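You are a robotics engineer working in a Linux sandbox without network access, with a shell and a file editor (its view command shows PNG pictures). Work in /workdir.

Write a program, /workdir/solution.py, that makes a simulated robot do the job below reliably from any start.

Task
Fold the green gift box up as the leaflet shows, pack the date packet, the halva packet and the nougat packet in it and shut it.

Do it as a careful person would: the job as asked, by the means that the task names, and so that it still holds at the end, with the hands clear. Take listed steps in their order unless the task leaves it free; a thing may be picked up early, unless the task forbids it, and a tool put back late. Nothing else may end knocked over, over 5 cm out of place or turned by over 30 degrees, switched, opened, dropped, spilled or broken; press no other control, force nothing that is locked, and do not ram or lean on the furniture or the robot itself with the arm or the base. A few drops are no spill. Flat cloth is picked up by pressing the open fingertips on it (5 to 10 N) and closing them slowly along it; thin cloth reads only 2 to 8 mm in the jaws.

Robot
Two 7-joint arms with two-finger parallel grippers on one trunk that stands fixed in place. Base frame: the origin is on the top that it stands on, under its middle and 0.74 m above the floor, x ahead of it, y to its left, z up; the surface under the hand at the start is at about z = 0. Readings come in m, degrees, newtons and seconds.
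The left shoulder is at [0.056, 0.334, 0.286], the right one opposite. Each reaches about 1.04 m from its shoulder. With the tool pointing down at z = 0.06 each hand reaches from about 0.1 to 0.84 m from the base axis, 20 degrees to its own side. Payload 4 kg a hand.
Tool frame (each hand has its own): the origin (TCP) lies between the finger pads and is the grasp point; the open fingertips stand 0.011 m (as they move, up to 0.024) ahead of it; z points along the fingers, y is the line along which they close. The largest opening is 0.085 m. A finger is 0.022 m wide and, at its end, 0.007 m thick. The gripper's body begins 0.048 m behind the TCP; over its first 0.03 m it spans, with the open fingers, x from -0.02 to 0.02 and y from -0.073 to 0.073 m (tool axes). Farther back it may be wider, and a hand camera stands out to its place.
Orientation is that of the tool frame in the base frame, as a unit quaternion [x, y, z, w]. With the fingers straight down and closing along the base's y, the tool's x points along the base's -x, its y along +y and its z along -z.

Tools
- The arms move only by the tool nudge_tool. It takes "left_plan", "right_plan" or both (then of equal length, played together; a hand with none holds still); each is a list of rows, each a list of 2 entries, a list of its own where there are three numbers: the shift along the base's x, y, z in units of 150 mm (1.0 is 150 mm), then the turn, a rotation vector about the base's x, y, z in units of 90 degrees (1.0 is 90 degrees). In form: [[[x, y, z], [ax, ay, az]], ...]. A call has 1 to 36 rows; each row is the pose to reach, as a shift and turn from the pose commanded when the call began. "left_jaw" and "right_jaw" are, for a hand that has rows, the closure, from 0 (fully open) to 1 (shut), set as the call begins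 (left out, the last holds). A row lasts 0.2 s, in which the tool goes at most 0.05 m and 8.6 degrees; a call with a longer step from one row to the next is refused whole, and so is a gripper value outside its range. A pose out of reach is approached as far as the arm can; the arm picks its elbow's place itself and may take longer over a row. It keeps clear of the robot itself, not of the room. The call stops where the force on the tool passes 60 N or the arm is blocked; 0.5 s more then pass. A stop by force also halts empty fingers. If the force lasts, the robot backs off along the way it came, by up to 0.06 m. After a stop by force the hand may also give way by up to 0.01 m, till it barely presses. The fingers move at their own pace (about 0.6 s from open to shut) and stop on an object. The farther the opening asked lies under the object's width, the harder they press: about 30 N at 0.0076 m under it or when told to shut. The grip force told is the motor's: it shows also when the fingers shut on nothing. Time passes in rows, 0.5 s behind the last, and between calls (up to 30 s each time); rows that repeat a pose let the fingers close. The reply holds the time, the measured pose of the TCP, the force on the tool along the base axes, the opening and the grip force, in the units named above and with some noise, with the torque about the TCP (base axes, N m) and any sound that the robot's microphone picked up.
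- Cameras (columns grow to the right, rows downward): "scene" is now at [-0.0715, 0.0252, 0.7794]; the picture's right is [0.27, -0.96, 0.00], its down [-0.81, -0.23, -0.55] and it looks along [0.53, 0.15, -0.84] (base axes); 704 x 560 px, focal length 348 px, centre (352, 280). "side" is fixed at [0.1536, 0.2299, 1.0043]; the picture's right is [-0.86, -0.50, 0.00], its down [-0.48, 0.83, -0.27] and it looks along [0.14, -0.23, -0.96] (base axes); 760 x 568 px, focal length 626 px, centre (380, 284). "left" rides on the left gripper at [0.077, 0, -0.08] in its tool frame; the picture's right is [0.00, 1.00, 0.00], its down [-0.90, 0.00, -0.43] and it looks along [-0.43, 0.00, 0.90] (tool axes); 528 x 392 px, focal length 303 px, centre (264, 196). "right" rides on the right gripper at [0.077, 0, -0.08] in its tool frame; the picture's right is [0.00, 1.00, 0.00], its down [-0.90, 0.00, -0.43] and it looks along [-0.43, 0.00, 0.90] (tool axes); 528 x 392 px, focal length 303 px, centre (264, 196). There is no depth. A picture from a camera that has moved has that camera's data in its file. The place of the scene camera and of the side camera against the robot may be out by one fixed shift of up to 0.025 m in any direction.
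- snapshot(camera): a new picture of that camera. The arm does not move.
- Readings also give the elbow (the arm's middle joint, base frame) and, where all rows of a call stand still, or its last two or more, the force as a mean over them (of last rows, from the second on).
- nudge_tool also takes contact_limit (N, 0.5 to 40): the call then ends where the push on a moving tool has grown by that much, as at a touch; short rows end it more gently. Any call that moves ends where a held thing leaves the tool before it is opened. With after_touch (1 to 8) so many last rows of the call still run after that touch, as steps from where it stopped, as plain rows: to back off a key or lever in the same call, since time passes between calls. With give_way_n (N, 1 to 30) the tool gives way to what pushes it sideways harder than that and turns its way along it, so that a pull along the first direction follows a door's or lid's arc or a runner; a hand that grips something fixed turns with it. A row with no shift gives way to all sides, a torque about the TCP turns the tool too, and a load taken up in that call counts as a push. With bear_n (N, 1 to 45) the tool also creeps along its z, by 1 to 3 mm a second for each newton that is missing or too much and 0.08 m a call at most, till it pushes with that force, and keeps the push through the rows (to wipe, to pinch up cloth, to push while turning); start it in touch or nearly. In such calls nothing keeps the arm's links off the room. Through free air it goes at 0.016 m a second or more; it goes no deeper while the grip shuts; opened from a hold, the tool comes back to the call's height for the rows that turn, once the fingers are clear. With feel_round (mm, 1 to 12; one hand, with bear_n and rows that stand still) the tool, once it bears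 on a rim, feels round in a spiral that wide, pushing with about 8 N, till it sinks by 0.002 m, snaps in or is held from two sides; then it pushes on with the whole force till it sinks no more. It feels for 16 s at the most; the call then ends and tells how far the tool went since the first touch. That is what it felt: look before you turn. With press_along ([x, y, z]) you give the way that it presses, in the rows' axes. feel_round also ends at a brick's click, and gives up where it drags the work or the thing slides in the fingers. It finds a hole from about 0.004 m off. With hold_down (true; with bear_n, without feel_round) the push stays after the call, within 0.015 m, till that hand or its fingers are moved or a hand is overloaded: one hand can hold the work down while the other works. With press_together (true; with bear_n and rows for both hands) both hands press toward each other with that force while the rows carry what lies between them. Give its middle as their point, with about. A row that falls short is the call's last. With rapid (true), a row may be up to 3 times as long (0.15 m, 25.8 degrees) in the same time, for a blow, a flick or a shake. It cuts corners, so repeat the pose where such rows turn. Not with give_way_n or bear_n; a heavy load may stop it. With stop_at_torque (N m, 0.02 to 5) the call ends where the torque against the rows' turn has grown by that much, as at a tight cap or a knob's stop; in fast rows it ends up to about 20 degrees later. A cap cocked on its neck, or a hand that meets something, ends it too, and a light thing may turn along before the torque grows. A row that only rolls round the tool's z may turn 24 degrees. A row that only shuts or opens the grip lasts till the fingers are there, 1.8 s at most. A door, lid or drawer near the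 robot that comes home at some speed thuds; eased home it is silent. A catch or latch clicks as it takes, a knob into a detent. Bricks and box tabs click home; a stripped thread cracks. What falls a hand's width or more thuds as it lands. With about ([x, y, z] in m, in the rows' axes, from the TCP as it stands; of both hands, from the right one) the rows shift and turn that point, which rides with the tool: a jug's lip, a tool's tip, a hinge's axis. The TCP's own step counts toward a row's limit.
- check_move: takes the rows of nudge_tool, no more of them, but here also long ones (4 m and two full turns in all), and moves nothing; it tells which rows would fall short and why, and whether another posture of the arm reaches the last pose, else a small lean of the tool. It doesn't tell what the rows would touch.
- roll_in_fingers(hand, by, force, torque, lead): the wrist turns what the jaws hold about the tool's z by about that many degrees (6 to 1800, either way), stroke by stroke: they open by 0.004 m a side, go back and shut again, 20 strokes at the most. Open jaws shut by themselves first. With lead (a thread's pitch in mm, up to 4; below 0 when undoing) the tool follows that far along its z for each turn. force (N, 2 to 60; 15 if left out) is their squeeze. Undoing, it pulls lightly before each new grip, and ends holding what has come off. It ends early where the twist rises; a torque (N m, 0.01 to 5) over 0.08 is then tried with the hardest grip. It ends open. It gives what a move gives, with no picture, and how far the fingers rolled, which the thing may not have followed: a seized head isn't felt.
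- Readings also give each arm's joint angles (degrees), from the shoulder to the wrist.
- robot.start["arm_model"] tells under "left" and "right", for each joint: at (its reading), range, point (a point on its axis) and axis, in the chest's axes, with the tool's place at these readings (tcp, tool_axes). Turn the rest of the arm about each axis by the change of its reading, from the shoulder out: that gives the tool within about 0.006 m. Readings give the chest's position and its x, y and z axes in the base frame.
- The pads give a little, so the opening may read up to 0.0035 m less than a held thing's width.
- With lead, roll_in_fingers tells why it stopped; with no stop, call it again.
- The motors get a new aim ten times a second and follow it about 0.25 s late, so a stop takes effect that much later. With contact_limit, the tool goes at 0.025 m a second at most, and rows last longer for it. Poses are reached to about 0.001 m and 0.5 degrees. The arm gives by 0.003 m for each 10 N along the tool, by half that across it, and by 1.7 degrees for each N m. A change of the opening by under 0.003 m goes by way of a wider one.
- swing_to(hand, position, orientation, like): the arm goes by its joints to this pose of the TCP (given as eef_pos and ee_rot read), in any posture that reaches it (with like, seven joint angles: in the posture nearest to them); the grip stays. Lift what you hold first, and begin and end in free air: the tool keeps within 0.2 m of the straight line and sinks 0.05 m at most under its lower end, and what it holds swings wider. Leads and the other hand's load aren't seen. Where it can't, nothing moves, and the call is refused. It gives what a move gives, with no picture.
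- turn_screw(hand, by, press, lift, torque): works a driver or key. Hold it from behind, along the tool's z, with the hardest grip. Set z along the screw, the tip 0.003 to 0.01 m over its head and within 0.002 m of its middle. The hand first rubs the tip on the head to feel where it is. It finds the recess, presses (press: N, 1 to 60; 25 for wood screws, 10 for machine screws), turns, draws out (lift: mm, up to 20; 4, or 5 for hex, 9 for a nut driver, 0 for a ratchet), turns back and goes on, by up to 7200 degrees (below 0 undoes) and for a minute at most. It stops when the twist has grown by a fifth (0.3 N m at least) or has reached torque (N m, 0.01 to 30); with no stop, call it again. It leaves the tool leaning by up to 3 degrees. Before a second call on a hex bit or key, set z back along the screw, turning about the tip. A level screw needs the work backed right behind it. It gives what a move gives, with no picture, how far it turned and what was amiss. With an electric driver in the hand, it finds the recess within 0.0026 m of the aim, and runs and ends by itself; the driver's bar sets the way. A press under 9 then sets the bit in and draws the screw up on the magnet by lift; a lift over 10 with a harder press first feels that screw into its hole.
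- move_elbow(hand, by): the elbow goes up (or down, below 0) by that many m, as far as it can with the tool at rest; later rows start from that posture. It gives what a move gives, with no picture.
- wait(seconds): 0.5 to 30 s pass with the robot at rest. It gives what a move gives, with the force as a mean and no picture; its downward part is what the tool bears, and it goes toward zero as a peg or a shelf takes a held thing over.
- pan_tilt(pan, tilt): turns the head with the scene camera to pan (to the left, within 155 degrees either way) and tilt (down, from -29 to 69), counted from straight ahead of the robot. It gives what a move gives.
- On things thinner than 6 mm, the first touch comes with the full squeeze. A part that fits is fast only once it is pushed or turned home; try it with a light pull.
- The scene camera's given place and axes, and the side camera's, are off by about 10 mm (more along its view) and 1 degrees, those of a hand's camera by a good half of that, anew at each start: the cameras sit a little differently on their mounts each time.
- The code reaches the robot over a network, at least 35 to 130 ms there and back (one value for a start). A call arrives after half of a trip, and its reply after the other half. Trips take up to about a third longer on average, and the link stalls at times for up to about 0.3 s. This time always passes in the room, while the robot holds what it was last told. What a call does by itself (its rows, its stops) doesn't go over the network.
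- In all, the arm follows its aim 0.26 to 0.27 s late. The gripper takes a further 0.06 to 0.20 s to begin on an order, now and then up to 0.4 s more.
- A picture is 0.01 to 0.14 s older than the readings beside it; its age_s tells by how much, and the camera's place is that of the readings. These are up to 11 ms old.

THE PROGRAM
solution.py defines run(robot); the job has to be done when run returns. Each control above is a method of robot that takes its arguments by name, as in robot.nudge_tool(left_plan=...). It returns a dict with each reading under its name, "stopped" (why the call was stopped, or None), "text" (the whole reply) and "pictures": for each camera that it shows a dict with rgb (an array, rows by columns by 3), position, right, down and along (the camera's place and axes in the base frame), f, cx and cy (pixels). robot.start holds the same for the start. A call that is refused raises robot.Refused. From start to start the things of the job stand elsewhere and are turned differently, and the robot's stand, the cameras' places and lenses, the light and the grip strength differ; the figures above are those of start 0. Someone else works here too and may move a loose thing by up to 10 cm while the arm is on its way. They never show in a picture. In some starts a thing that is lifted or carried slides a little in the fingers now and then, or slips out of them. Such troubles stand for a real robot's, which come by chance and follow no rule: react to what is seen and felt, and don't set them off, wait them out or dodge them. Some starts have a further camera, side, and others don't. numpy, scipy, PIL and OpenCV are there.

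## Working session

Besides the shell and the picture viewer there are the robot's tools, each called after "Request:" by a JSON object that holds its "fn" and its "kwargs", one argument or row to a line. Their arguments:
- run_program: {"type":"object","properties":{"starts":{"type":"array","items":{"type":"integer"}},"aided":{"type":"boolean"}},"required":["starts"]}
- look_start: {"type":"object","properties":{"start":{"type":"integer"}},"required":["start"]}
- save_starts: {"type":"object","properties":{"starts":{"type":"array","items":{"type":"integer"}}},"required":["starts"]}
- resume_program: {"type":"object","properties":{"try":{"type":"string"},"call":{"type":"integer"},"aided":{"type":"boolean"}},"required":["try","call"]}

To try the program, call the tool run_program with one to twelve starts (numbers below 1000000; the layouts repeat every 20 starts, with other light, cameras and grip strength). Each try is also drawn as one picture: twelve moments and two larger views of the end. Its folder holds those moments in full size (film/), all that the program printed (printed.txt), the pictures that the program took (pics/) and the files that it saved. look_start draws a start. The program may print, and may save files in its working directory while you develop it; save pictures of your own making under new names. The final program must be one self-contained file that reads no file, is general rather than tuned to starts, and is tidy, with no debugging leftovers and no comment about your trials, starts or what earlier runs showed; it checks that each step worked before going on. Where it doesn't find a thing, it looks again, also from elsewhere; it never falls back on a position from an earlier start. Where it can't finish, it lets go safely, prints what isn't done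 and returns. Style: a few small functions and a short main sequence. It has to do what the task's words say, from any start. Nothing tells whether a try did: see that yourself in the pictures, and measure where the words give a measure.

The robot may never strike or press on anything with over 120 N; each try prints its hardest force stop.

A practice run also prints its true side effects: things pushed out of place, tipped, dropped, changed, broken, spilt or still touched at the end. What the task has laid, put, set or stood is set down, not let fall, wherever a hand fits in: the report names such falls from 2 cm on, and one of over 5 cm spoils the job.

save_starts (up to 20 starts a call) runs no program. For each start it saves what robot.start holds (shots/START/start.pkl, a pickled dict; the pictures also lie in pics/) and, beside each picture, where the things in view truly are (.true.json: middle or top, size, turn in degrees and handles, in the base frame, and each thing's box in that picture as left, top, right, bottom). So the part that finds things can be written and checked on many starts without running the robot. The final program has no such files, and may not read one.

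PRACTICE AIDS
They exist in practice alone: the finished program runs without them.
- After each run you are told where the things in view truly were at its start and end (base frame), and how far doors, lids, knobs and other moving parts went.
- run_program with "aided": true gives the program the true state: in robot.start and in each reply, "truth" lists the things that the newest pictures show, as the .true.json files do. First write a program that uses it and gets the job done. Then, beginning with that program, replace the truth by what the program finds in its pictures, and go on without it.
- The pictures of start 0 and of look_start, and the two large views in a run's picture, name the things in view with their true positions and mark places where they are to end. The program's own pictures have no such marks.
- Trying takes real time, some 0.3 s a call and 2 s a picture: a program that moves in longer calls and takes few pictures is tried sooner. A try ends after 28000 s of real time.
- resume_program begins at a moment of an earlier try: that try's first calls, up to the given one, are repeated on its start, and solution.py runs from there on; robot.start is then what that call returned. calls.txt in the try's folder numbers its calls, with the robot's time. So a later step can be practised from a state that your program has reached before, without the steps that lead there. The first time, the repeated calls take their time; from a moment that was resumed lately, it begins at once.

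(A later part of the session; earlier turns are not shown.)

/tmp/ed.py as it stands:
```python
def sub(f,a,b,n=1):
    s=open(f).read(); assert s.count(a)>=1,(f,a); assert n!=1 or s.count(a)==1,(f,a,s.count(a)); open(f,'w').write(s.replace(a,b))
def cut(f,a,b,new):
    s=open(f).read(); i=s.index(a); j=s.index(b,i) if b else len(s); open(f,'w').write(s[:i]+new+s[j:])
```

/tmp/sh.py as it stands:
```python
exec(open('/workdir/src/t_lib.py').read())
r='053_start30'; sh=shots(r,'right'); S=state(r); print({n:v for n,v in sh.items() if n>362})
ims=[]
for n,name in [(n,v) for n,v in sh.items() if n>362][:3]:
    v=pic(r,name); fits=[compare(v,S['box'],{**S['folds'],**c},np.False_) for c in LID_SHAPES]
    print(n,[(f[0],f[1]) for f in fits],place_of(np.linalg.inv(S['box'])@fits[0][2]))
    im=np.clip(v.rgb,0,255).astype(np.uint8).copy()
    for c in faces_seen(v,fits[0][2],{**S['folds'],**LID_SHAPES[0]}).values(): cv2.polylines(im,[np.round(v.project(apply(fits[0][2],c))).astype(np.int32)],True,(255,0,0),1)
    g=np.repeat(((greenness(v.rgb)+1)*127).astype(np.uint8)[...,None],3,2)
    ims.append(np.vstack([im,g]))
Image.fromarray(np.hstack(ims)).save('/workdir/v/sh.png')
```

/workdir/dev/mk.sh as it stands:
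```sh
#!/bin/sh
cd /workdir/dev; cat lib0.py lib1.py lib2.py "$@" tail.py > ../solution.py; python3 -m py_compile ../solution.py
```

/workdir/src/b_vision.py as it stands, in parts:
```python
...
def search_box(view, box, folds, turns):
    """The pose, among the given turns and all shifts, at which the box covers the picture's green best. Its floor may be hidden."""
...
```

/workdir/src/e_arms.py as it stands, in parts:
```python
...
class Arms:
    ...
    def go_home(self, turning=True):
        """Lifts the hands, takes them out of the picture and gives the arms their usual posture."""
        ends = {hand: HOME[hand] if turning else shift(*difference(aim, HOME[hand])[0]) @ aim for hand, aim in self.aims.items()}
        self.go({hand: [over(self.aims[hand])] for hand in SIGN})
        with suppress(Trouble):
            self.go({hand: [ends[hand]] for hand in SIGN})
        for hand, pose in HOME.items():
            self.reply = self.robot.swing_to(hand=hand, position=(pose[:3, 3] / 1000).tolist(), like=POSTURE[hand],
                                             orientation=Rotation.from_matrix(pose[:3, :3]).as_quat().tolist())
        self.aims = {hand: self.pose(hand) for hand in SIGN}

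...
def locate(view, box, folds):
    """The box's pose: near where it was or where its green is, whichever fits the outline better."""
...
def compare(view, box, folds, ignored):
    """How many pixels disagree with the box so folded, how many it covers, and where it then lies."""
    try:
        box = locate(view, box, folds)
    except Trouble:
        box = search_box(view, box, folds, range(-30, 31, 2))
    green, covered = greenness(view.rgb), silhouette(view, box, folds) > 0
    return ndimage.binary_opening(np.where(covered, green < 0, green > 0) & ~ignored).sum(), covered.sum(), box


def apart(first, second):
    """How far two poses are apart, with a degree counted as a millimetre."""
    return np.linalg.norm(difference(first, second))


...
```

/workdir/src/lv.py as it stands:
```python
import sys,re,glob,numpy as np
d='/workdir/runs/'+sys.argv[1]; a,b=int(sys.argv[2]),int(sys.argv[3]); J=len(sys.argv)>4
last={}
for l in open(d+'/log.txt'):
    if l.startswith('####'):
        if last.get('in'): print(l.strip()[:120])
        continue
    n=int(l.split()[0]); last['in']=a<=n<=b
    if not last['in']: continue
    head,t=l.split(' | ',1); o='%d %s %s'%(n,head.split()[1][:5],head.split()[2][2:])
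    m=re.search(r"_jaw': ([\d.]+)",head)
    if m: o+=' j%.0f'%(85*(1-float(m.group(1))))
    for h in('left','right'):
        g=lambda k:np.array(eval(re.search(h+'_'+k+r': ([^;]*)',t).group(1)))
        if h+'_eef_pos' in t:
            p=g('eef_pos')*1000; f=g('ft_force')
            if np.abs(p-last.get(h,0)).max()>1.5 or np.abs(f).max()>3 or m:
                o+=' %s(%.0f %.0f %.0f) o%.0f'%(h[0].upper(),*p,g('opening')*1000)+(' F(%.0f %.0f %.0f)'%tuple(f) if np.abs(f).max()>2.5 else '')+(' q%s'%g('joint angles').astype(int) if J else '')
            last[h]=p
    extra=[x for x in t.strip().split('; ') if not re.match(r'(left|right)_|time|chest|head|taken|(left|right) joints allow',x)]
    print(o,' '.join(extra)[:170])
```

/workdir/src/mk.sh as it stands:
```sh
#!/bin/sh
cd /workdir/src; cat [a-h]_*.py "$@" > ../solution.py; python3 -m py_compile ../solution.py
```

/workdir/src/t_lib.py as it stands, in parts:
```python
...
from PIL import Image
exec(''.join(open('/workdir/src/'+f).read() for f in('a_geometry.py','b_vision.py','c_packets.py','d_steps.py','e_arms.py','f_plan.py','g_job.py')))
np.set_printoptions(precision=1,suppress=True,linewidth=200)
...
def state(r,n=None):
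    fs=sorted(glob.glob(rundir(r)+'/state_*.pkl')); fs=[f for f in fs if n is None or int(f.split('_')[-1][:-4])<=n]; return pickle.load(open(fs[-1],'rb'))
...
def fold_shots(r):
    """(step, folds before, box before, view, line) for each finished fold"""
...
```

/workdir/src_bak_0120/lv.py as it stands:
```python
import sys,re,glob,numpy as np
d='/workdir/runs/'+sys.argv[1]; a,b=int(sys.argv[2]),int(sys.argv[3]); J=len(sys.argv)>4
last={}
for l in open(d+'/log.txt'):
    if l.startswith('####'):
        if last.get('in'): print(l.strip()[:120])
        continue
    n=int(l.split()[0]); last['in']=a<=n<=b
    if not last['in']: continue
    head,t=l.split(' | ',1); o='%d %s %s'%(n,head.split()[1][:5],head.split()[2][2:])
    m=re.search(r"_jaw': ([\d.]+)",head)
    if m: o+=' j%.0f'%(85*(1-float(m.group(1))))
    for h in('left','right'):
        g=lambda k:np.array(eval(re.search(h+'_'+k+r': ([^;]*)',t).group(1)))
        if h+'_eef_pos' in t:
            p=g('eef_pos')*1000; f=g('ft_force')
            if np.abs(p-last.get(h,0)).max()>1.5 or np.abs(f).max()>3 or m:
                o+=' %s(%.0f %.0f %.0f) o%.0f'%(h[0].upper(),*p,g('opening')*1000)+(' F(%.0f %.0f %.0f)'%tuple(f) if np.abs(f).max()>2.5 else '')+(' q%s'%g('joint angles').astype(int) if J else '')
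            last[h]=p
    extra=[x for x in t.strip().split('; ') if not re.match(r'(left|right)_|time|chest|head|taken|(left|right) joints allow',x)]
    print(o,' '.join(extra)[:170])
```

View /workdir/v/sh.png

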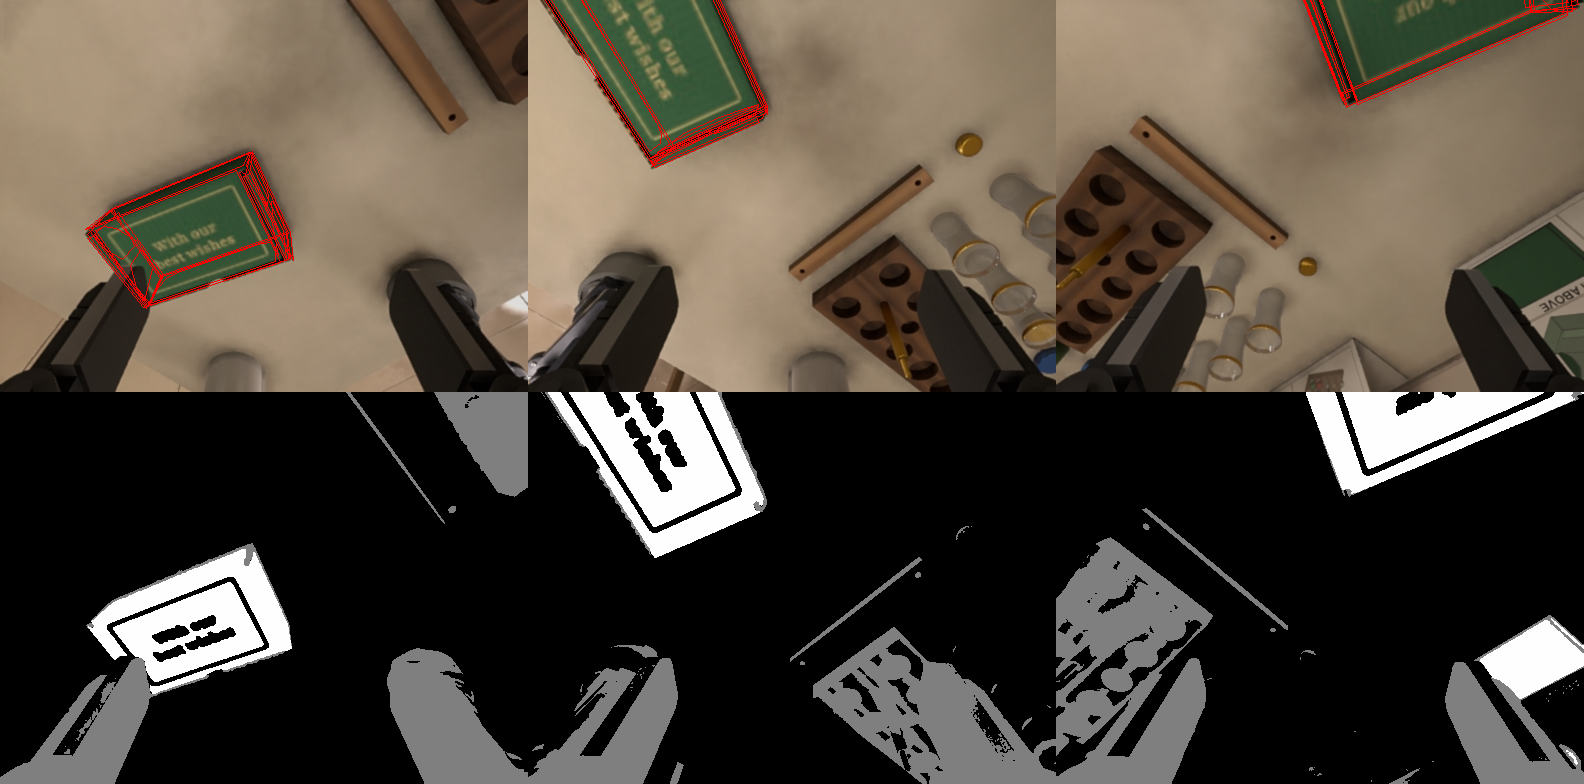

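```bash
cd /workdir/src; python3 - <<'E'
exec(open('/tmp/ed.py').read())
sub('e_arms.py',"""    return ndimage.binary_opening(np.where(covered, green < 0, green > 0) & ~ignored).sum(), covered.sum(), box
""","""    patches = ndimage.label(ndimage.binary_fill_holes(green > 0))[0]
    card = (patches > 0) & np.isin(patches, patches[covered])
    return ndimage.binary_opening(np.where(covered, (green < 0) & ~card, card) & ~ignored).sum(), covered.sum(), box
""")
E
python3 /tmp/sh.py; cat t_fit.py | head -30; cat c_packets.py
```

```text
{384: '418_right', 386: '420_right', 388: '422_right', 402: '437_right', 404: '439_right', 406: '441_right', 420: '455_right', 422: '457_right', 424: '459_right', 438: '473_right', 440: '475_right', 442: '477_right'}
384 [(np.int64(2113), np.int64(19294)), (np.int64(3765), np.int64(21310)), (np.int64(6584), np.int64(25063)), (np.int64(8738), np.int64(28313)), (np.int64(10424), np.int64(31548)), (np.int64(11165), np.int64(32334)), (np.int64(19296), np.int64(36316))] [-7.4  0.2 -2.1]
386 [(np.int64(3160), np.int64(23022)), (np.int64(5572), np.int64(25306)), (np.int64(10451), np.int64(30179)), (np.int64(12354), np.int64(32079)), (np.int64(13571), np.int64(33244)), (np.int64(6488), np.int64(26069)), (np.int64(14562), np.int64(34138))] [-5.7 -1.7 -2.5]
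388 [(np.int64(3263), np.int64(16403)), (np.int64(3355), np.int64(16462)), (np.int64(3465), np.int64(16570)), (np.int64(12306), np.int64(15142)), (np.int64(12864), np.int64(16102)), (np.int64(28371), np.int64(33093)), (np.int64(0), np.int64(0))] [-6.8 -2.9 -2.1]
import sys,pickle,time; sys.path.insert(0,'../dev')
exec(open('a_geometry.py').read()+open('b_vision.py').read())
from lay import layouts
np.set_printoptions(precision=1,suppress=True,linewidth=170)
res={}
for n,T in enumerate(layouts()):
    s=pickle.load(open(f'../shots/{n}/start.pkl','rb')); b=T['green gift box']; true=np.array([b['centre'][0]*1000,b['centre'][1]*1000,b['yaw']+90])
    out=''
    for cam in ('scene','side'):
        if cam not in s['pictures']: continue
        t=time.time(); v=View(s['pictures'][cam],'scene',np.zeros(6)); g=search_box(v,frame(300,100,0),{},range(-180,180,4)); t1=time.time()-t
        m={'scene':np.zeros(6)}; B=fit_box([v],[g],{},m); p,px,nm=box_edges(v,B,{},4); r=((px-v.project(apply(B,p)))*nm).sum(1)
        out+=' %s %s %s n%d rms %.2f m%.2f (%.1f %.1fs)'%(cam,place_of(g)-true,place_of(B)-true,len(r),np.median(abs(r))*1.48,r.mean(),t1,time.time()-t)
        if cam=='side':
            for q,e in zip(p,r): res.setdefault((round(q[0]),round(abs(q[1]))),[]).append(e*np.linalg.norm(v.pose[:3,3]-B[:3,3])/v.focus)
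    print(n,out)
im=np.full((520,900,3),255,np.uint8)
for (x,y),e in res.items():
    m=np.median(e); cv2.circle(im,(int(260+2*x),int(490-2*y)),3,(0,0,255) if m>0.5 else (255,0,0) if m<-.5 else (0,160,0),-1)
    if (x+y)%5==0: cv2.putText(im,'%.1f'%m,(int(263+2*x),int(487-2*y)),0,.35,(0,0,0))
cv2.imwrite('../v/res.png',im)


class Packet(NamedTuple):
    """A packet's name, its size as it lies, how its shades differ from the table's, and how high the fingertips stay on it."""
    name: str
    size: tuple
    contrast: tuple
    grip_height: float
    pose: np.ndarray = None


PACKETS = (Packet('date', (85, 45, 22), (-0.5, 0.7, 0.55), 4),
           Packet('halva', (70, 45, 20), (0.18, 0.05, 0.17), 4),
           Packet('nougat', (80, 34, 20), (-0.05, 0.6, -0.42), 9))
GLARE = np.array([0.4, -0.1, -0.25])


def shades(rgb):
    """Brightness, redness and yellowness, on a scale at which the light only adds to them."""
    red, green, blue = np.moveaxis(np.log(rgb + 4), -1, 0)
    return np.stack([green, 3 * (red - green), 3 * (green - blue)], -1)


def rectangle(length, width, height=0):
    return np.array([(x, y, height) for x, y in symmetric([(-length / 2, width / 2), (length / 2, width / 2)])])


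def packet_scores(view, packet, centres, yaw, gap):
    """How well the packet's rim shows in the picture if it lies at each of the centres; 1 at best."""
    points, directions = along_outline(apply(spin(z=yaw), rectangle(*packet.size))[:, :2], 3.5 * gap)
    outward, rim = directions @ [[0, 1], [-1, 0]], centres[:, None] + points
    hidden = ((view.pose[:2, 3] - rim) * outward).sum(axis=2) < 0
    inside = view.sample(view.project(np.dstack([rim - gap * outward, np.full(hidden.shape, packet.size[2])])))
    outside = view.sample(view.project(np.dstack([rim + gap * outward, packet.size[2] * hidden])))
    likeness = []
    for wanted in (np.array(packet.contrast), 0.45 * np.array(packet.contrast) + 0.55 * GLARE):
        contrast = (shades(inside) - shades(outside)) / (wanted @ wanted)
        likeness.append(np.tanh(1.5 * contrast @ wanted) / (1 + (np.cross(contrast, wanted) ** 2).sum(axis=2)))
    return np.maximum(likeness[0], 0.8 * likeness[1]).mean(axis=1)


def search_packet(view, packet, centres):
    """The best score for the packet near any of the centres, and the packet with that pose."""
    yaws, best = np.arange(0, 180, 12), 0
    for gap, spread in ((4, 1.5), (2.5, 0.5), (1.5, 0)):
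        scores = np.array([packet_scores(view, packet, centres, yaw, gap) for yaw in yaws])
        turn, index = np.unravel_index(scores.argmax(), scores.shape)
        best, pose = max(best, scores.max()), frame(*centres[index], yaws[turn])
        centres = centres[index] + spread * np.array(list(itertools.product(range(-5, 6), repeat=2)))
        yaws = yaws[turn] + 2 * spread * np.arange(-4, 5)
    return best, packet._replace(pose=pose)


def around(pose, reach, spacing=4):
    return pose[:2, 3] + np.array(list(itertools.product(range(-reach, reach + 1, spacing), repeat=2)))


def bare_table(view, box):
    """The cells of TABLE that are under the flat blank, or around it and not cut off by an edge in the picture."""
    fine, coarse = (cv2.GaussianBlur(shades(view.rgb) * (1, 0.5, 0.5), (0, 0), blur) for blur in (1, 1.8))
    pixels = view.project(np.dstack([TABLE, np.zeros(TABLE.shape[:2])])).astype(np.float32)
    edges = cv2.remap(cv2.dilate(np.linalg.norm(fine - coarse, axis=2), np.ones((2, 2))), pixels, None, cv2.INTER_LINEAR)
    blank = ndimage.binary_dilation(cv2.remap(silhouette(view, box, {}), pixels, None, cv2.INTER_NEAREST), iterations=3)
    smooth = ndimage.binary_opening((edges < 0.013) & ~blank, np.ones((4, 4)))
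    regions = ndimage.label(smooth)[0]
    labels, contact = np.unique(regions[ndimage.binary_dilation(blank, iterations=3)], return_counts=True)
    things = ~blank & ~np.isin(regions, labels[(labels > 0) & (contact > 20)])
    return ~ndimage.binary_opening(things, np.ones((4, 4)))
```

```bash
cd /workdir/src; python3 - <<'E'
exec(open('/tmp/ed.py').read())
cut('e_arms.py',"    patches = ndimage.label(ndimage.binary_fill_holes","\n\ndef apart","""    patches = ndimage.label(green > 0)[0]
    card = (green > 0) & np.isin(patches, patches[covered])
    with_print = ndimage.binary_fill_holes(ndimage.binary_closing(card, iterations=3))
    return ndimage.binary_opening(np.where(covered, (green < 0) & ~with_print, card) & ~ignored).sum(), covered.sum(), box
""")
E
python3 /tmp/sh.py | sed 's/np.int64//g'; cat > /tmp/fs.py <<'E'
exec(open('/workdir/src/t_lib.py').read())
for r in sys.argv[1:]:
    S=state(r)
    for s,folds,box,v,l in fold_shots(r):
        ch=[{c: np.interp(p,(0,1),(folds.get(c,0),a)) for c,a in s.folds.items()} for p in (1,.5,0)]
        f=[compare(v,box,{**folds,**c},S['other_green']) for c in ch]
        print(r,s.name[-12:],[int(x[0]) for x in f],int(f[0][1]),re.findall(r'\(\d+ \d+ \d+ \d+\)',l))
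E
python3 /tmp/fs.py 053_start30 053_start36
```

```text
{384: '418_right', 386: '420_right', 388: '422_right', 402: '437_right', 404: '439_right', 406: '441_right', 420: '455_right', 422: '457_right', 424: '459_right', 438: '473_right', 440: '475_right', 442: '477_right'}
384 [((491), (19294)), ((2143), (21310)), ((4962), (25063)), ((7116), (28313)), ((8802), (31548)), ((9543), (32334)), ((17674), (36316))] [-7.4  0.2 -2.1]
386 [((1725), (23022)), ((4137), (25306)), ((9016), (30179)), ((10919), (32079)), ((12136), (33244)), ((5053), (26069)), ((13127), (34138))] [-5.7 -1.7 -2.5]
388 [((2896), (16403)), ((2988), (16462)), ((3098), (16570)), ((12306), (15142)), ((12864), (16102)), ((28371), (33093)), ((0), (0))] [-6.8 -2.9 -2.1]
053_start30 e front wall [108, 1551, 3304] 16165 ['(704 2145 3911 16165)']
053_start30 he back wall [94, 1431, 2221] 18126 ['(629 2027 2808 18126)']
053_start30 left ears in [319, 383, 561] 15609 ['(723 787 965 15609)']
053_start30 ight ears in [416, 515, 804] 15853 ['(844 945 1234 15853)']
053_start30 e right side [218, 1172, 2685] 13377 ['(555 1489 2943 13406)']
053_start30 he left side [113, 888, 1627] 11866 ['(370 1154 1862 11869)']
053_start30 he left wing [28, 481, 511] 11596 ['(267 720 750 11596)']
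053_start30 e right wing [71, 537, 879] 10947 ['(420 841 1183 10950)']
053_start30 old the flap [249, 787, 930] 9990 ['(582 1120 1263 9990)']
053_start36 e front wall [242, 977, 1974] 9830 ['(712 1447 2446 9830)']
053_start36 he back wall [222, 810, 1755] 11304 ['(660 1336 2264 11304)']
053_start36 left ears in [370, 465, 568] 10628 ['(813 908 1011 10628)']
053_start36 ight ears in [330, 430, 609] 10619 ['(715 815 994 10619)']
```

```bash
cd /workdir/src; python3 - <<'E'
exec(open('/tmp/ed.py').read())
sub('e_arms.py',"""    try:
        box = locate(view, box, folds)
    except Trouble:
        box = search_box(view, box, folds, range(-30, 31, 2))
""","""    with suppress(Trouble):
        box = locate(view, box, folds)
""")
E
./mk.sh z_dev.py
```

```text
(no output)
```

Request:
{"fn": "run_program", "kwargs": {
  "starts": [42,56,48,54],
  "aided": true
}}

```text
start 42: the program ran to its end; ended at 1154 s after 522 calls; force stops 0; side effects: none; picture: runs/063_start42/film.png
truly, at the start (base frame, m): green gift box middle [0.288, 0.086, 0.002], turned -91.0 degrees; date packet middle [0.547, 0.312, 0.011], turned 156.0 degrees; green gift box inside top [0.292, 0.086, 0.003], turned -91.0 degrees; halva packet middle [0.446, -0.104, 0.01], turned -162.0 degrees; nougat packet middle [0.091, -0.141, 0.01], turned 163.0 degrees; green gift box left lid wing middle [0.466, 0.191, 0.002], turned to 0.0 degrees (shut 90.0, open 0.0); green gift box right lid wing middle [0.462, -0.025, 0.002], turned to 0.0 degrees (shut 90.0, open 0.0); green gift box left back ear middle [0.377, 0.206, 0.002], turned to 0.0 degrees (shut 90.0, open 0.0); brass thumb nut middle [0.495, -0.205, 0.007], turned 0.0 degrees; green gift box right back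 ear middle [0.373, -0.037, 0.002], turned to 0.0 degrees (shut 90.0, open 0.0); tea glass middle [0.42, -0.28, 0.038], turned 0.0 degrees; wooden handle bar middle [0.335, -0.2, 0.007], turned 0.0 degrees; tea glass middle [0.5, -0.285, 0.038], turned 0.0 degrees; green gift box left inner wall middle [0.291, 0.278, 0.002], turned to 0.0 degrees (shut 90.0, open 0.0); green gift box left wall top middle [0.291, 0.246, 0.002], turned to 0.0 degrees (shut 90.0, open 0.0); green gift box right inner wall middle [0.285, -0.106, 0.002], turned to 0.0 degrees (shut 90.0, open 0.0)
truly, at the end (base frame, m): green gift box middle [0.44, 0.085, 0.002], turned -99.0 degrees; date packet middle [0.453, 0.145, 0.014], turned 171.0 degrees; green gift box inside top [0.444, 0.084, 0.003], turned -99.0 degrees; halva packet middle [0.432, 0.031, 0.013], turned -11.0 degrees; nougat packet middle [0.444, 0.088, 0.013], turned 168.0 degrees; tea glass middle [0.42, -0.28, 0.038], turned 0.0 degrees; wooden handle bar middle [0.335, -0.2, 0.007], turned 0.0 degrees; tea glass middle [0.422, -0.36, 0.038], turned 0.0 degrees; tea glass middle [0.5, -0.285, 0.038], turned 0.0 degrees; wooden tea carrier middle [0.29, -0.405, 0.065], turned -90.0 degrees; brass thumb nut middle [0.495, -0.205, 0.007], turned 0.0 degrees; tea glass middle [0.502, -0.365, 0.038], turned 0.0 degrees; tea glass middle [0.42, -0.44, 0.038], turned 0.0 degrees; green gift box right lid wing middle [0.424, 0.0, 0.075], turned to 92.0 degrees (shut 90.0, open 0.0); green gift box right wall top middle [0.425, -0.01, 0.06], turned to 87.9 degrees (shut 90.0, open 0.0); green gift box right front ear middle [0.393, -0.004, 0.029], turned to 89.5 degrees (shut 90.0, open 0.0)
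truly, parts that move: green gift box left lid wing turns from 90 (shut) to 0 (open) degrees: 0 at the start, -0.8 to 155.5 on the way, 88.8 at the end; green gift box right lid wing turns from 90 (shut) to 0 (open) degrees: 0 at the start, -0.8 to 155.6 on the way, 92 at the end; green gift box left back ear turns from 90 (shut) to 0 (open) degrees: 0 at the start, -46.7 to 158.9 on the way, 89.5 at the end; green gift box right back ear turns from 90 (shut) to 0 (open) degrees: 0 at the start, -46.7 to 158.3 on the way, 89.5 at the end; green gift box left inner wall turns from 90 (shut) to 0 (open) degrees: 0 at the start, 0 to 98.6 on the way, 89.4 at the end; green gift box left wall top turns from 90 (shut) to 0 (open) degrees: 0 at the start, 0 to 96.7 on the way, 89.3 at the end; green gift box right inner wall turns from 90 (shut) to 0 (open) degrees: 0 at the start, 0 to 96 on the way, 91.4 at the end; green gift box right wall top turns from 90 (shut) to 0 (open) degrees: 0 at the start, 0 to 99.1 on the way, 87.9 at the end
  29 grip halva right 0.81 (1.9 1.0 2.0)
  28 aside halva (430 -120 30) 0.0
  192 grip halva right 0.80 (1.6 -0.1 0.0)
  191 aside halva (330 -120 -180) 0.0
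250 t625 left side: (349 104 -10) e(-2.5 -1.7 0.9) l=-38 liw=86 low=90 lwt=93 (28 573 1069 7373) c4 
322 t786 flap: (348 109 -12) e(-2.2 -2.8 1.2) tf=54 (406 604 680 6121) c4 
  334 grip date left 0.87 (0.9 -0.7 1.0)
  361 grip halva right 0.82 (1.0 -0.5 -1.0)
  387 grip nougat left 0.89 (-0.1 0.5 0.0)
407 t930 pack the nougat packet: (348 101 -18) e(-1.8 -2.8 0.3)  (0) c4 d(7 58 -179) h(7 -53 -2) n(5 3 179)
Stopped: the lid does not stay shut. Not done: shut the lid.

start 56: the program ran to its end; ended at 1111 s after 498 calls; force stops 0; side effects: none; picture: runs/063_start56/film.png
truly, at the start (base frame, m): green gift box middle [0.297, 0.141, 0.002], turned -99.0 degrees; date packet middle [0.477, 0.322, 0.011], turned 157.0 degrees; green gift box inside top [0.301, 0.14, 0.003], turned -99.0 degrees; halva packet middle [0.465, -0.127, 0.01], turned 126.0 degrees; nougat packet middle [0.137, -0.078, 0.01], turned 40.0 degrees; green gift box left back ear middle [0.401, 0.247, 0.002], turned to 0.0 degrees (shut 90.0, open 0.0); green gift box left lid wing middle [0.487, 0.221, 0.002], turned to 0.0 degrees (shut 90.0, open 0.0); green gift box left inner wall middle [0.326, 0.33, 0.002], turned to 0.0 degrees (shut 90.0, open 0.0); green gift box left wall top middle [0.322, 0.299, 0.002], turned to 0.0 degrees (shut 90.0, open 0.0); green gift box left outer wall middle [0.317, 0.267, 0.002], turned to -0.0 degrees (shut 90.0, open 0.0); green gift box back wall middle [0.384, 0.127, 0.002], turned to -0.0 degrees (shut 90.0, open 0.0); green gift box lid middle [0.47, 0.114, 0.002], turned to -0.0 degrees (shut 90.0, open 0.0); green gift box left front ear middle [0.23, 0.273, 0.002], turned to -0.0 degrees (shut 90.0, open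 0.0); green gift box right back ear middle [0.364, 0.008, 0.002], turned to 0.0 degrees (shut 90.0, open 0.0); green gift box right inner wall middle [0.268, -0.049, 0.002], turned to 0.0 degrees (shut 90.0, open 0.0); green gift box right wall top middle [0.273, -0.017, 0.002], turned to 0.0 degrees (shut 90.0, open 0.0)
truly, at the end (base frame, m): green gift box middle [0.258, 0.13, 0.002], turned -112.0 degrees; date packet middle [0.295, 0.183, 0.014], turned 158.0 degrees; green gift box inside top [0.262, 0.128, 0.003], turned -112.0 degrees; halva packet middle [0.256, 0.07, 0.013], turned 158.0 degrees; nougat packet middle [0.275, 0.127, 0.013], turned -22.0 degrees; tea glass middle [0.42, -0.28, 0.038], turned 0.0 degrees; wooden handle bar middle [0.335, -0.2, 0.007], turned 0.0 degrees; tea glass middle [0.422, -0.36, 0.038], turned 0.0 degrees; tea glass middle [0.5, -0.285, 0.038], turned 0.0 degrees; wooden tea carrier middle [0.29, -0.405, 0.065], turned -90.0 degrees; brass thumb nut middle [0.495, -0.205, 0.007], turned 0.0 degrees; tea glass middle [0.502, -0.365, 0.038], turned 0.0 degrees; tea glass middle [0.42, -0.44, 0.038], turned 0.0 degrees; tea glass middle [0.5, -0.445, 0.038], turned 0.0 degrees; green gift box right lid wing middle [0.227, 0.049, 0.085], turned to 92.3 degrees (shut 90.0, open 0.0); green gift box left lid wing middle [0.293, 0.208, 0.085], turned to 94.3 degrees (shut 90.0, open 0.0)
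truly, parts that move: green gift box left back ear turns from 90 (shut) to 0 (open) degrees: 0 at the start, -49.3 to 158.6 on the way, 89.5 at the end; green gift box left lid wing turns from 90 (shut) to 0 (open) degrees: 0 at the start, -0.3 to 158.5 on the way, 94.3 at the end; green gift box left inner wall turns from 90 (shut) to 0 (open) degrees: 0 at the start, 0 to 96.2 on the way, 89.8 at the end; green gift box left wall top turns from 90 (shut) to 0 (open) degrees: 0 at the start, 0 to 96.5 on the way, 88.9 at the end; green gift box left outer wall turns from 90 (shut) to 0 (open) degrees: -0 at the start, -0 to 90.4 on the way, 89.5 at the end; green gift box back wall turns from 90 (shut) to 0 (open) degrees: -0 at the start, -0 to 152.2 on the way, 89.8 at the end; green gift box lid turns from 90 (shut) to 0 (open) degrees: -0 at the start, -73.2 to 76.7 on the way, 45.7 at the end; green gift box left front ear turns from 90 (shut) to 0 (open) degrees: -0 at the start, -53.5 to 154 on the way, 89.5 at the end
224 t577 left side: (303 106 -18) e(-2.4 -2.2 0.2) lfe=90 liw=86 low=90 lwt=93 (70 514 968 7740) c4 
296 t745 flap: (305 113 -20) e(-2.3 -2.7 0.0) tf=52 (309 710 905 6320) c4 
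  298 grip date left 0.88 (2.0 -0.8 0.0)
  325 grip halva right 0.78 (-0.4 0.3 0.0)
the fingers met something above the nougat packet; trying again
  367 grip nougat right 0.86 (1.4 -0.6 0.0)
387 t901 pack the nougat packet: (306 113 -21) e(-3.1 -3.0 0.6)  (0) c4 d(9 58 180) h(5 -52 178) n(8 3 -1)
the box has moved; trying again
Stopped: the lid does not stay shut. Not done: shut the lid.

start 48: the program ran to its end; ended at 268 s after 124 calls; force stops 6, the hardest at 88 N; side effects: gb nougat was dropped, not set down; nougat packet was let fall 8 cm into its place; picture: runs/063_start48/film.png
truly, at the start (base frame, m): green gift box middle [0.302, 0.12, 0.002], turned -107.0 degrees; date packet middle [0.56, 0.331, 0.011], turned 52.0 degrees; green gift box inside top [0.306, 0.119, 0.003], turned -107.0 degrees; halva packet middle [0.492, -0.132, 0.01], turned -163.0 degrees; nougat packet middle [0.304, -0.137, 0.01], turned 34.0 degrees; green gift box left back ear middle [0.42, 0.21, 0.002], turned to 0.0 degrees (shut 90.0, open 0.0); green gift box left inner wall middle [0.358, 0.303, 0.002], turned to 0.0 degrees (shut 90.0, open 0.0); green gift box left wall top middle [0.349, 0.273, 0.002], turned to 0.0 degrees (shut 90.0, open 0.0); green gift box right lid wing middle [0.438, -0.035, 0.002], turned to 0.0 degrees (shut 90.0, open 0.0); brass thumb nut middle [0.495, -0.205, 0.007], turned 0.0 degrees; green gift box left outer wall middle [0.339, 0.242, 0.002], turned to -0.0 degrees (shut 90.0, open 0.0); green gift box left lid wing middle [0.502, 0.172, 0.002], turned to 0.0 degrees (shut 90.0, open 0.0); green gift box tuck flap middle [0.548, 0.044, 0.002], turned to -0.0 degrees (shut 90.0, open 0.0); tea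 glass middle [0.5, -0.285, 0.038], turned 0.0 degrees; green gift box lid middle [0.469, 0.068, 0.002], turned to -0.0 degrees (shut 90.0, open 0.0); box leaflet middle [0.717, 0.12, 0.143], turned -90.0 degrees
truly, at the end (base frame, m): green gift box middle [0.302, 0.12, 0.002], turned -107.0 degrees; date packet middle [0.492, 0.267, 0.011], turned 53.0 degrees; green gift box inside top [0.306, 0.119, 0.003], turned -107.0 degrees; halva packet middle [0.492, -0.132, 0.01], turned -163.0 degrees; nougat packet middle [0.273, -0.144, 0.012], turned 109.0 degrees; green gift box right inner wall middle [0.245, -0.063, 0.002], turned to -0.0 degrees (shut 90.0, open 0.0); green gift box right wall top middle [0.255, -0.033, 0.002], turned to -0.1 degrees (shut 90.0, open 0.0); green gift box right outer wall middle [0.264, -0.002, 0.002], turned to 0.0 degrees (shut 90.0, open 0.0); wooden handle bar middle [0.335, -0.2, 0.007], turned 0.0 degrees; green gift box right back ear middle [0.349, -0.021, 0.002], turned to 0.0 degrees (shut 90.0, open 0.0); green gift box right front ear middle [0.183, 0.03, 0.002], turned to -0.0 degrees (shut 90.0, open 0.0); tea glass middle [0.42, -0.28, 0.038], turned 0.0 degrees; tea glass middle [0.422, -0.36, 0.038], turned 0.0 degrees; green gift box right lid wing middle [0.438, -0.035, 0.002], turned to -0.0 degrees (shut 90.0, open 0.0); tea glass middle [0.5, -0.285, 0.038], turned 0.0 degrees; tea glass middle [0.502, -0.365, 0.038], turned 0.0 degrees
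truly, parts that move: green gift box left back ear turns from 90 (shut) to 0 (open) degrees: 0 at the start, 0 to 0 on the way, 0 at the end; green gift box left inner wall turns from 90 (shut) to 0 (open) degrees: 0 at the start, 0 to 0 on the way, 0 at the end; green gift box left wall top turns from 90 (shut) to 0 (open) degrees: 0 at the start, 0 to 0 on the way, 0 at the end; green gift box right lid wing turns from 90 (shut) to 0 (open) degrees: 0 at the start, 0 to 0 on the way, -0 at the end; green gift box left outer wall turns from 90 (shut) to 0 (open) degrees: -0 at the start, -0 to -0 on the way, -0 at the end; green gift box left lid wing turns from 90 (shut) to 0 (open) degrees: 0 at the start, 0 to 0 on the way, 0 at the end; green gift box tuck flap turns from 90 (shut) to 0 (open) degrees: -0 at the start, -0 to -0 on the way, -0 at the end; green gift box lid turns from 90 (shut) to 0 (open) degrees: -0 at the start, -0 to -0 on the way, -0 at the end
the date packet is not in the fingers; trying again
stopped in row 3 (right hand): the force on the tool passed its limit at 88 N (the readings are from after the stop) (hand on the other arm); the commanded pose is now the measured one; trying again
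stopped in row 3 (right hand): the force on the tool passed its limit at 80 N (the readings are from after the stop) (hand on the other arm); the commanded pose is now the measured one; trying again
stopped in row 3 (right hand): the force on the tool passed its limit at 83 N (the readings are from after the stop) (hand on the other arm); the commanded pose is now the measured one; trying again
stopped in row 3 (right hand): the force on the tool passed its limit at 66 N (the readings are from after the stop) (hand on the other arm); the commanded pose is now the measured one; trying again
  106 grip nougat left 0.91 (3.4 -1.2 0.0)
a hand cannot get where it should; trying again
Stopped: stopped in row 3 (left hand): the arm was blocked (hand on the other arm); the commanded pose is now the measured one. Not done: raise the front wall, raise the back wall, fold the left ears in, fold the right ears in, fold the right side, fold the left side, fold the left wing, fold the right wing, fold the flap, pack the date packet, pack the halva packet, pack the nougat packet, shut the lid.

start 54: the program ran to its end; ended at 1271 s after 565 calls; force stops 1, the hardest at 60 N; side effects: none; picture: runs/063_start54/film.png
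truly, at the start (base frame, m): green gift box middle [0.325, 0.358, 0.002], turned -116.0 degrees; date packet middle [0.579, 0.53, 0.011], turned -105.0 degrees; green gift box inside top [0.329, 0.356, 0.003], turned -116.0 degrees; halva packet middle [0.445, 0.074, 0.01], turned -142.0 degrees; nougat packet middle [0.064, 0.185, 0.01], turned 134.0 degrees; green gift box left inner wall middle [0.411, 0.53, 0.002], turned to 0.0 degrees (shut 90.0, open 0.0); wooden handle bar middle [0.335, 0.0, 0.007], turned 0.0 degrees; tea glass middle [0.42, -0.08, 0.038], turned 0.0 degrees; green gift box left wall top middle [0.396, 0.501, 0.002], turned to 0.0 degrees (shut 90.0, open 0.0); green gift box left outer wall middle [0.382, 0.472, 0.002], turned to -0.0 degrees (shut 90.0, open 0.0); brass thumb nut middle [0.495, -0.005, 0.007], turned 0.0 degrees; green gift box left back ear middle [0.457, 0.428, 0.002], turned to 0.0 degrees (shut 90.0, open 0.0); tea glass middle [0.5, -0.085, 0.038], turned 0.0 degrees; green gift box right lid wing middle [0.434, 0.183, 0.002], turned to 0.0 degrees (shut 90.0, open 0.0); tea glass middle [0.422, -0.16, 0.038], turned 0.0 degrees; green gift box right back ear middle [0.349, 0.211, 0.002], turned to 0.0 degrees (shut 90.0, open 0.0)
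truly, at the end (base frame, m): green gift box middle [0.394, 0.14, 0.002], turned -99.0 degrees; date packet middle [0.402, 0.207, 0.014], turned 171.0 degrees; green gift box inside top [0.398, 0.14, 0.003], turned -99.0 degrees; halva packet middle [0.363, 0.087, 0.013], turned -9.0 degrees; nougat packet middle [0.378, 0.147, 0.013], turned 171.0 degrees; tea glass middle [0.42, -0.24, 0.038], turned 0.0 degrees; wooden tea carrier middle [0.29, -0.205, 0.065], turned -90.0 degrees; tea glass middle [0.422, -0.16, 0.038], turned 0.0 degrees; tea glass middle [0.5, -0.245, 0.038], turned 0.0 degrees; green tin middle [0.322, -0.42, 0.029], turned -86.0 degrees; tea infuser middle [0.5, -0.327, 0.039], turned 0.0 degrees; tea glass middle [0.502, -0.165, 0.038], turned 0.0 degrees; tea glass middle [0.42, -0.08, 0.038], turned 0.0 degrees; blue tin middle [0.24, -0.42, 0.029], turned -95.0 degrees; tea glass middle [0.5, -0.085, 0.038], turned 0.0 degrees; green gift box left lid wing middle [0.408, 0.225, 0.085], turned to 92.8 degrees (shut 90.0, open 0.0)
truly, parts that move: green gift box left inner wall turns from 90 (shut) to 0 (open) degrees: 0 at the start, 0 to 108.8 on the way, 88.6 at the end; green gift box left wall top turns from 90 (shut) to 0 (open) degrees: 0 at the start, 0 to 98.7 on the way, 90.1 at the end; green gift box left outer wall turns from 90 (shut) to 0 (open) degrees: -0 at the start, -0 to 90.4 on the way, 90.4 at the end; green gift box left back ear turns from 90 (shut) to 0 (open) degrees: 0 at the start, -53.1 to 158.4 on the way, 90.1 at the end; green gift box right lid wing turns from 90 (shut) to 0 (open) degrees: 0 at the start, -0.4 to 155.1 on the way, 91.6 at the end; green gift box right back ear turns from 90 (shut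) to 0 (open) degrees: 0 at the start, -53.1 to 157.9 on the way, 89.5 at the end; green gift box left front ear turns from 90 (shut) to 0 (open) degrees: -0 at the start, -57.5 to 155.5 on the way, 89.5 at the end; green gift box back wall turns from 90 (shut) to 0 (open) degrees: -0 at the start, -0 to 153.2 on the way, 91.3 at the end
  29 grip halva right 0.84 (1.0 0.5 0.0)
  28 aside halva (170 40 -60) 0.6
stopped in row 3 (left hand): the force on the tool passed its limit at 60 N (the readings are from after the stop); the commanded pose is now the measured one; trying again
259 t663 left side: (316 286 -0) e(-3.0 -4.9 0.2) liw=86 low=90 lwt=94 (84 767 1424 11185) c4 
the box has moved; trying again
367 t907 flap: (301 223 -28) e(-1.1 -2.9 0.4) tf=53 (329 987 1393 9642) c4 
  379 grip date left 0.86 (-0.1 0.5 -1.0)
  405 grip halva right 0.80 (1.1 -0.0 0.0)
  430 grip nougat right 0.89 (1.4 -0.7 0.0)
449 t1040 pack the nougat packet: (302 161 -19) e(-2.2 -3.7 0.6)  (0) c4 d(6 63 180) h(7 -56 -2) n(7 3 179)
Stopped: the lid does not stay shut. Not done: shut the lid.
```

```bash
cd /workdir/src; for r in 42 56 54; do grep '####' ../runs/063_start$r/log.txt | cut -c6-150; echo; done; python3 lv.py 063_start42 408 445 | cut -c1-200
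```

```text
27 t54 look at the table: (289 87 -1) e(-0.9 -0.6 0.1)  () c0 
grip halva right 0.81 (1.9 1.0 2.0)
aside halva (430 -120 30) 0.0
66 t160 raise the front wall: (292 86 -1) e(-1.0 -0.9 0.2) fw=91 lfe=-26 rfe=-26 (113 873 1866 9373) c0 
92 t236 raise the back wall: (292 87 -1) e(-0.7 -0.7 0.2) bw=84 l=-36 lbe=-23 rbe=-23 (159 800 1534 10791) c0 
tow (360 80 -27) off (1 -0 -0)
123 t326 left ears in: (361 80 -28) e(-0.7 -1.0 0.5) bw=79 fw=86 lbe=90 lfe=88 (336 401 520 9645) c0 
tow (315 140 9) off (1 2 -0)
160 t434 right ears in: (316 143 9) e(-0.9 -0.8 0.0) bw=84 fw=91 rbe=90 rfe=87 (62 186 307 10114) c0 
190 t498 right side: (316 141 9) e(-2.0 1.5 0.4) riw=91 row=90 rwt=88 (118 717 1398 8811) c2 
grip halva right 0.80 (1.6 -0.1 0.0)
aside halva (330 -120 -180) 0.0
tow (345 100 -9) off (2 4 0)
250 t625 left side: (349 104 -10) e(-2.5 -1.7 0.9) l=-38 liw=86 low=90 lwt=93 (28 573 1069 7373) c4 
276 t686 left wing: (349 107 -10) e(-2.0 -2.2 1.3) l=-34 llw=90 (102 422 447 7109) c4 
303 t748 right wing: (347 108 -11) e(-2.6 -2.4 0.4) rlw=92 (242 496 673 6637) c4 
322 t786 flap: (348 109 -12) e(-2.2 -2.8 1.2) tf=54 (406 604 680 6121) c4 
tow (345 100 -18) off (2 2 -0)
grip date left 0.87 (0.9 -0.7 1.0)
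359 t850 pack the date packet: (348 101 -18) e(-1.9 -2.9 0.2)  (0) c4 d(8 56 -179)
grip halva right 0.82 (1.0 -0.5 -1.0)
385 t892 pack the halva packet: (348 101 -18) e(-1.7 -2.9 0.4)  (0) c4 d(8 56 -179) h(7 -49 -1)
grip nougat left 0.89 (-0.1 0.5 0.0)
407 t930 pack the nougat packet: (348 101 -18) e(-1.8 -2.8 0.3)  (0) c4 d(7 58 -179) h(7 -53 -2) n(5 3 179)
end

27 t50 look at the table: (298 140 -9) e(-0.7 0.7 -0.4)  () c0 
tow (285 120 0) off (-1 9 -2)
58 t146 raise the front wall: (287 128 -2) e(-1.3 0.9 -0.1) fw=91 lfe=-28 rfe=-28 (36 813 1852 9470) c0 
84 t223 raise the back wall: (287 129 -2) e(-1.2 -0.0 0.0) bw=84 l=-36 lbe=-25 rbe=-25 (47 830 1388 10705) c0 
tow (375 60 -18) off (3 0 -0)
115 t309 left ears in: (377 60 -18) e(-1.4 0.7 -0.6) bw=80 fw=87 lbe=90 lfe=87 (35 131 207 10171) c0 
tow (300 140 9) off (0 1 1)
152 t418 right ears in: (300 142 10) e(-0.6 0.5 -0.6) bw=85 fw=91 rbe=89 rfe=87 (5 129 248 9959) c0 
183 t488 right side: (300 140 10) e(-1.9 2.2 -1.0) riw=90 row=90 rwt=89 (18 658 1433 8577) c2 
tow (300 100 -18) off (1 4 0)
224 t577 left side: (303 106 -18) e(-2.4 -2.2 0.2) lfe=90 liw=86 low=90 lwt=93 (70 514 968 7740) c4 
250 t641 left wing: (311 107 -20) e(-7.8 -2.9 1.8) llw=94 (320 596 595 7366) c4 
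277 t705 right wing: (305 111 -20) e(-1.8 -3.0 0.5) rlw=92 (148 509 725 6870) c4 
296 t745 flap: (305 113 -20) e(-2.3 -2.7 0.0) tf=52 (309 710 905 6320) c4 
grip date left 0.88 (2.0 -0.8 0.0)
323 t793 pack the date packet: (305 113 -20) e(-2.2 -3.0 0.4)  (0) c4 d(8 57 -179)
grip halva right 0.78 (-0.4 0.3 0.0)
349 t836 pack the halva packet: (306 113 -21) e(-3.5 -2.9 0.8)  (0) c4 d(8 57 -179) h(5 -50 178)
recovered
grip nougat right 0.86 (1.4 -0.6 0.0)
387 t901 pack the nougat packet: (306 113 -21) e(-3.1 -3.0 0.6)  (0) c4 d(9 58 180) h(5 -52 178) n(8 3 -1)
recovered
end

27 t57 look at the table: (326 359 -27) e(-0.3 -1.5 0.6)  () c0 
grip halva right 0.84 (1.0 0.5 0.0)
aside halva (170 40 -60) 0.6
tow (300 240 36) off (-2 10 -2)
recovered
95 t244 raise the front wall: (299 254 34) e(-1.2 -0.6 0.1) fw=92 lfe=-31 rfe=-31 (292 1363 3084 13928) c0 
122 t320 raise the back wall: (299 255 34) e(-1.5 -0.2 0.3) bw=85 l=-38 lbe=-28 rbe=-28 (277 1068 2726 16124) c0 
tow (390 260 -18) off (1 2 -0)
153 t404 left ears in: (392 262 -18) e(-0.6 -0.8 0.2) bw=80 fw=87 lbe=90 lfe=88 (350 450 545 13950) c0 
tow (300 300 9) off (2 -0 -0)
190 t511 right ears in: (302 300 9) e(-1.9 -1.2 0.2) bw=86 fw=91 rbe=88 rfe=87 (179 299 554 14820) c0 
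219 t576 right side: (302 303 9) e(-2.3 -4.0 -0.1) riw=93 row=90 rwt=87 (198 1073 2376 12582) c2 
tow (315 280 0) off (2 1 0)
259 t663 left side: (316 286 -0) e(-3.0 -4.9 0.2) liw=86 low=90 lwt=94 (84 767 1424 11185) c4 
tow (315 280 9) off (3 -2 -1)
recovered
311 t778 left wing: (319 289 6) e(-2.8 -3.8 0.6) llw=93 (77 514 540 10706) c4 
tow (300 220 -27) off (2 -1 -0)
348 t864 right wing: (301 221 -28) e(-0.8 -3.4 0.7) rlw=92 (161 498 940 10632) c4 
367 t907 flap: (301 223 -28) e(-1.1 -2.9 0.4) tf=53 (329 987 1393 9642) c4 
tow (300 160 -18) off (2 0 -0)
grip date left 0.86 (-0.1 0.5 -1.0)
403 t971 pack the date packet: (302 161 -19) e(-2.2 -4.0 0.9) l=-35 (0) c4 d(6 57 -179)
grip halva right 0.80 (1.1 -0.0 0.0)
428 t1008 pack the halva packet: (302 161 -19) e(-2.2 -3.9 0.8)  (0) c4 d(6 57 -179) h(6 -48 -2)
grip nougat right 0.89 (1.4 -0.7 0.0)
449 t1040 pack the nougat packet: (302 161 -19) e(-2.2 -3.7 0.6)  (0) c4 d(6 63 180) h(7 -56 -2) n(7 3 179)
end

408 snaps None 
409 nudge 938.0 j30 L(346 205 168) o30 R(330 -250 250) o3 
410 nudge 939.9 j30 L(344 203 54) o30 R(330 -250 250) o3 
411 nudge 941.5 j2 L(344 203 54) o10 R(330 -250 250) o3 
412 nudge 942.3 
413 snaps None 
414 nudge 945.5 j37 L(344 203 54) o10 F(-1 0 5) R(517 8 179) o36 
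415 nudge 948.7 L(341 206 54) o10 F(-7 6 4) R(371 54 177) o40 F(10 -7 11) 
416 nudge 949.7 j26 L(342 205 54) o26 R(365 58 175) o38 stopped in row 2 (right hand): the held thing left the tool the commanded pose is now the measured one
417 nudge 950.5 j26 L(344 204 55) o26 F(-2 3 0) R(367 57 174) o38 F(2 -3 0) 
418 nudge 953.3 L(395 363 247) o26 R(365 58 175) o38 
419 nudge 956.9 R(303 80 100) o38 F(-0 1 3) 
420 nudge 958.3 j50 L(395 363 247) o26 R(298 80 101) o51 F(1 1 3) 
421 nudge 959.4 j64 L(395 363 247) o26 R(295 81 100) o65 
422 nudge 961.0 j64 L(395 363 247) o26 R(289 85 76) o65 F(-0 -1 8) 
423 wait 964.6 R(289 85 75) o65 F(-2 -1 7) 
424 nudge 965.6 R(292 84 87) o64 stopped in row 3 (right hand): the held thing left the tool the commanded pose is now the measured one
425 nudge 968.1 R(291 83 245) o64 
426 nudge 968.9 
427 nudge 973.5 L(347 519 251) o26 R(330 -251 248) o64 
428 swing 975.8 L(350 520 250) o26 
429 swing 978.8 R(330 -250 250) o64 
430 nudge 981.8 j85 L(350 520 250) o26 R(371 -45 270) o85 
431 snaps None 
432 nudge 984.8 j85 L(350 520 250) o26 R(373 -45 269) o85 
433 snaps None 
434 nudge 987.8 j85 L(350 520 250) o26 R(374 -46 269) o85 
435 snaps None 
436 nudge 988.7 
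437 nudge 991.8 R(330 -249 249) o85 
438 swing 992.6 
439 swing 994.7 
440 snaps None 
441 nudge 1001.9 j85 L(350 520 249) o26 R(287 86 248) o85 
442 nudge 1006.6 j85 L(350 520 249) o26 R(286 88 93) o85 
443 nudge 1007.6 j70 L(350 520 249) o26 R(289 88 100) o70 
444 nudge 1009.1 j55 L(350 520 250) o26 R(296 85 112) o63 F(2 -1 8) 
445 nudge 1010.1 j37 L(350 520 250) o26 R(304 82 120) o57 F(2 -1 11) 
```

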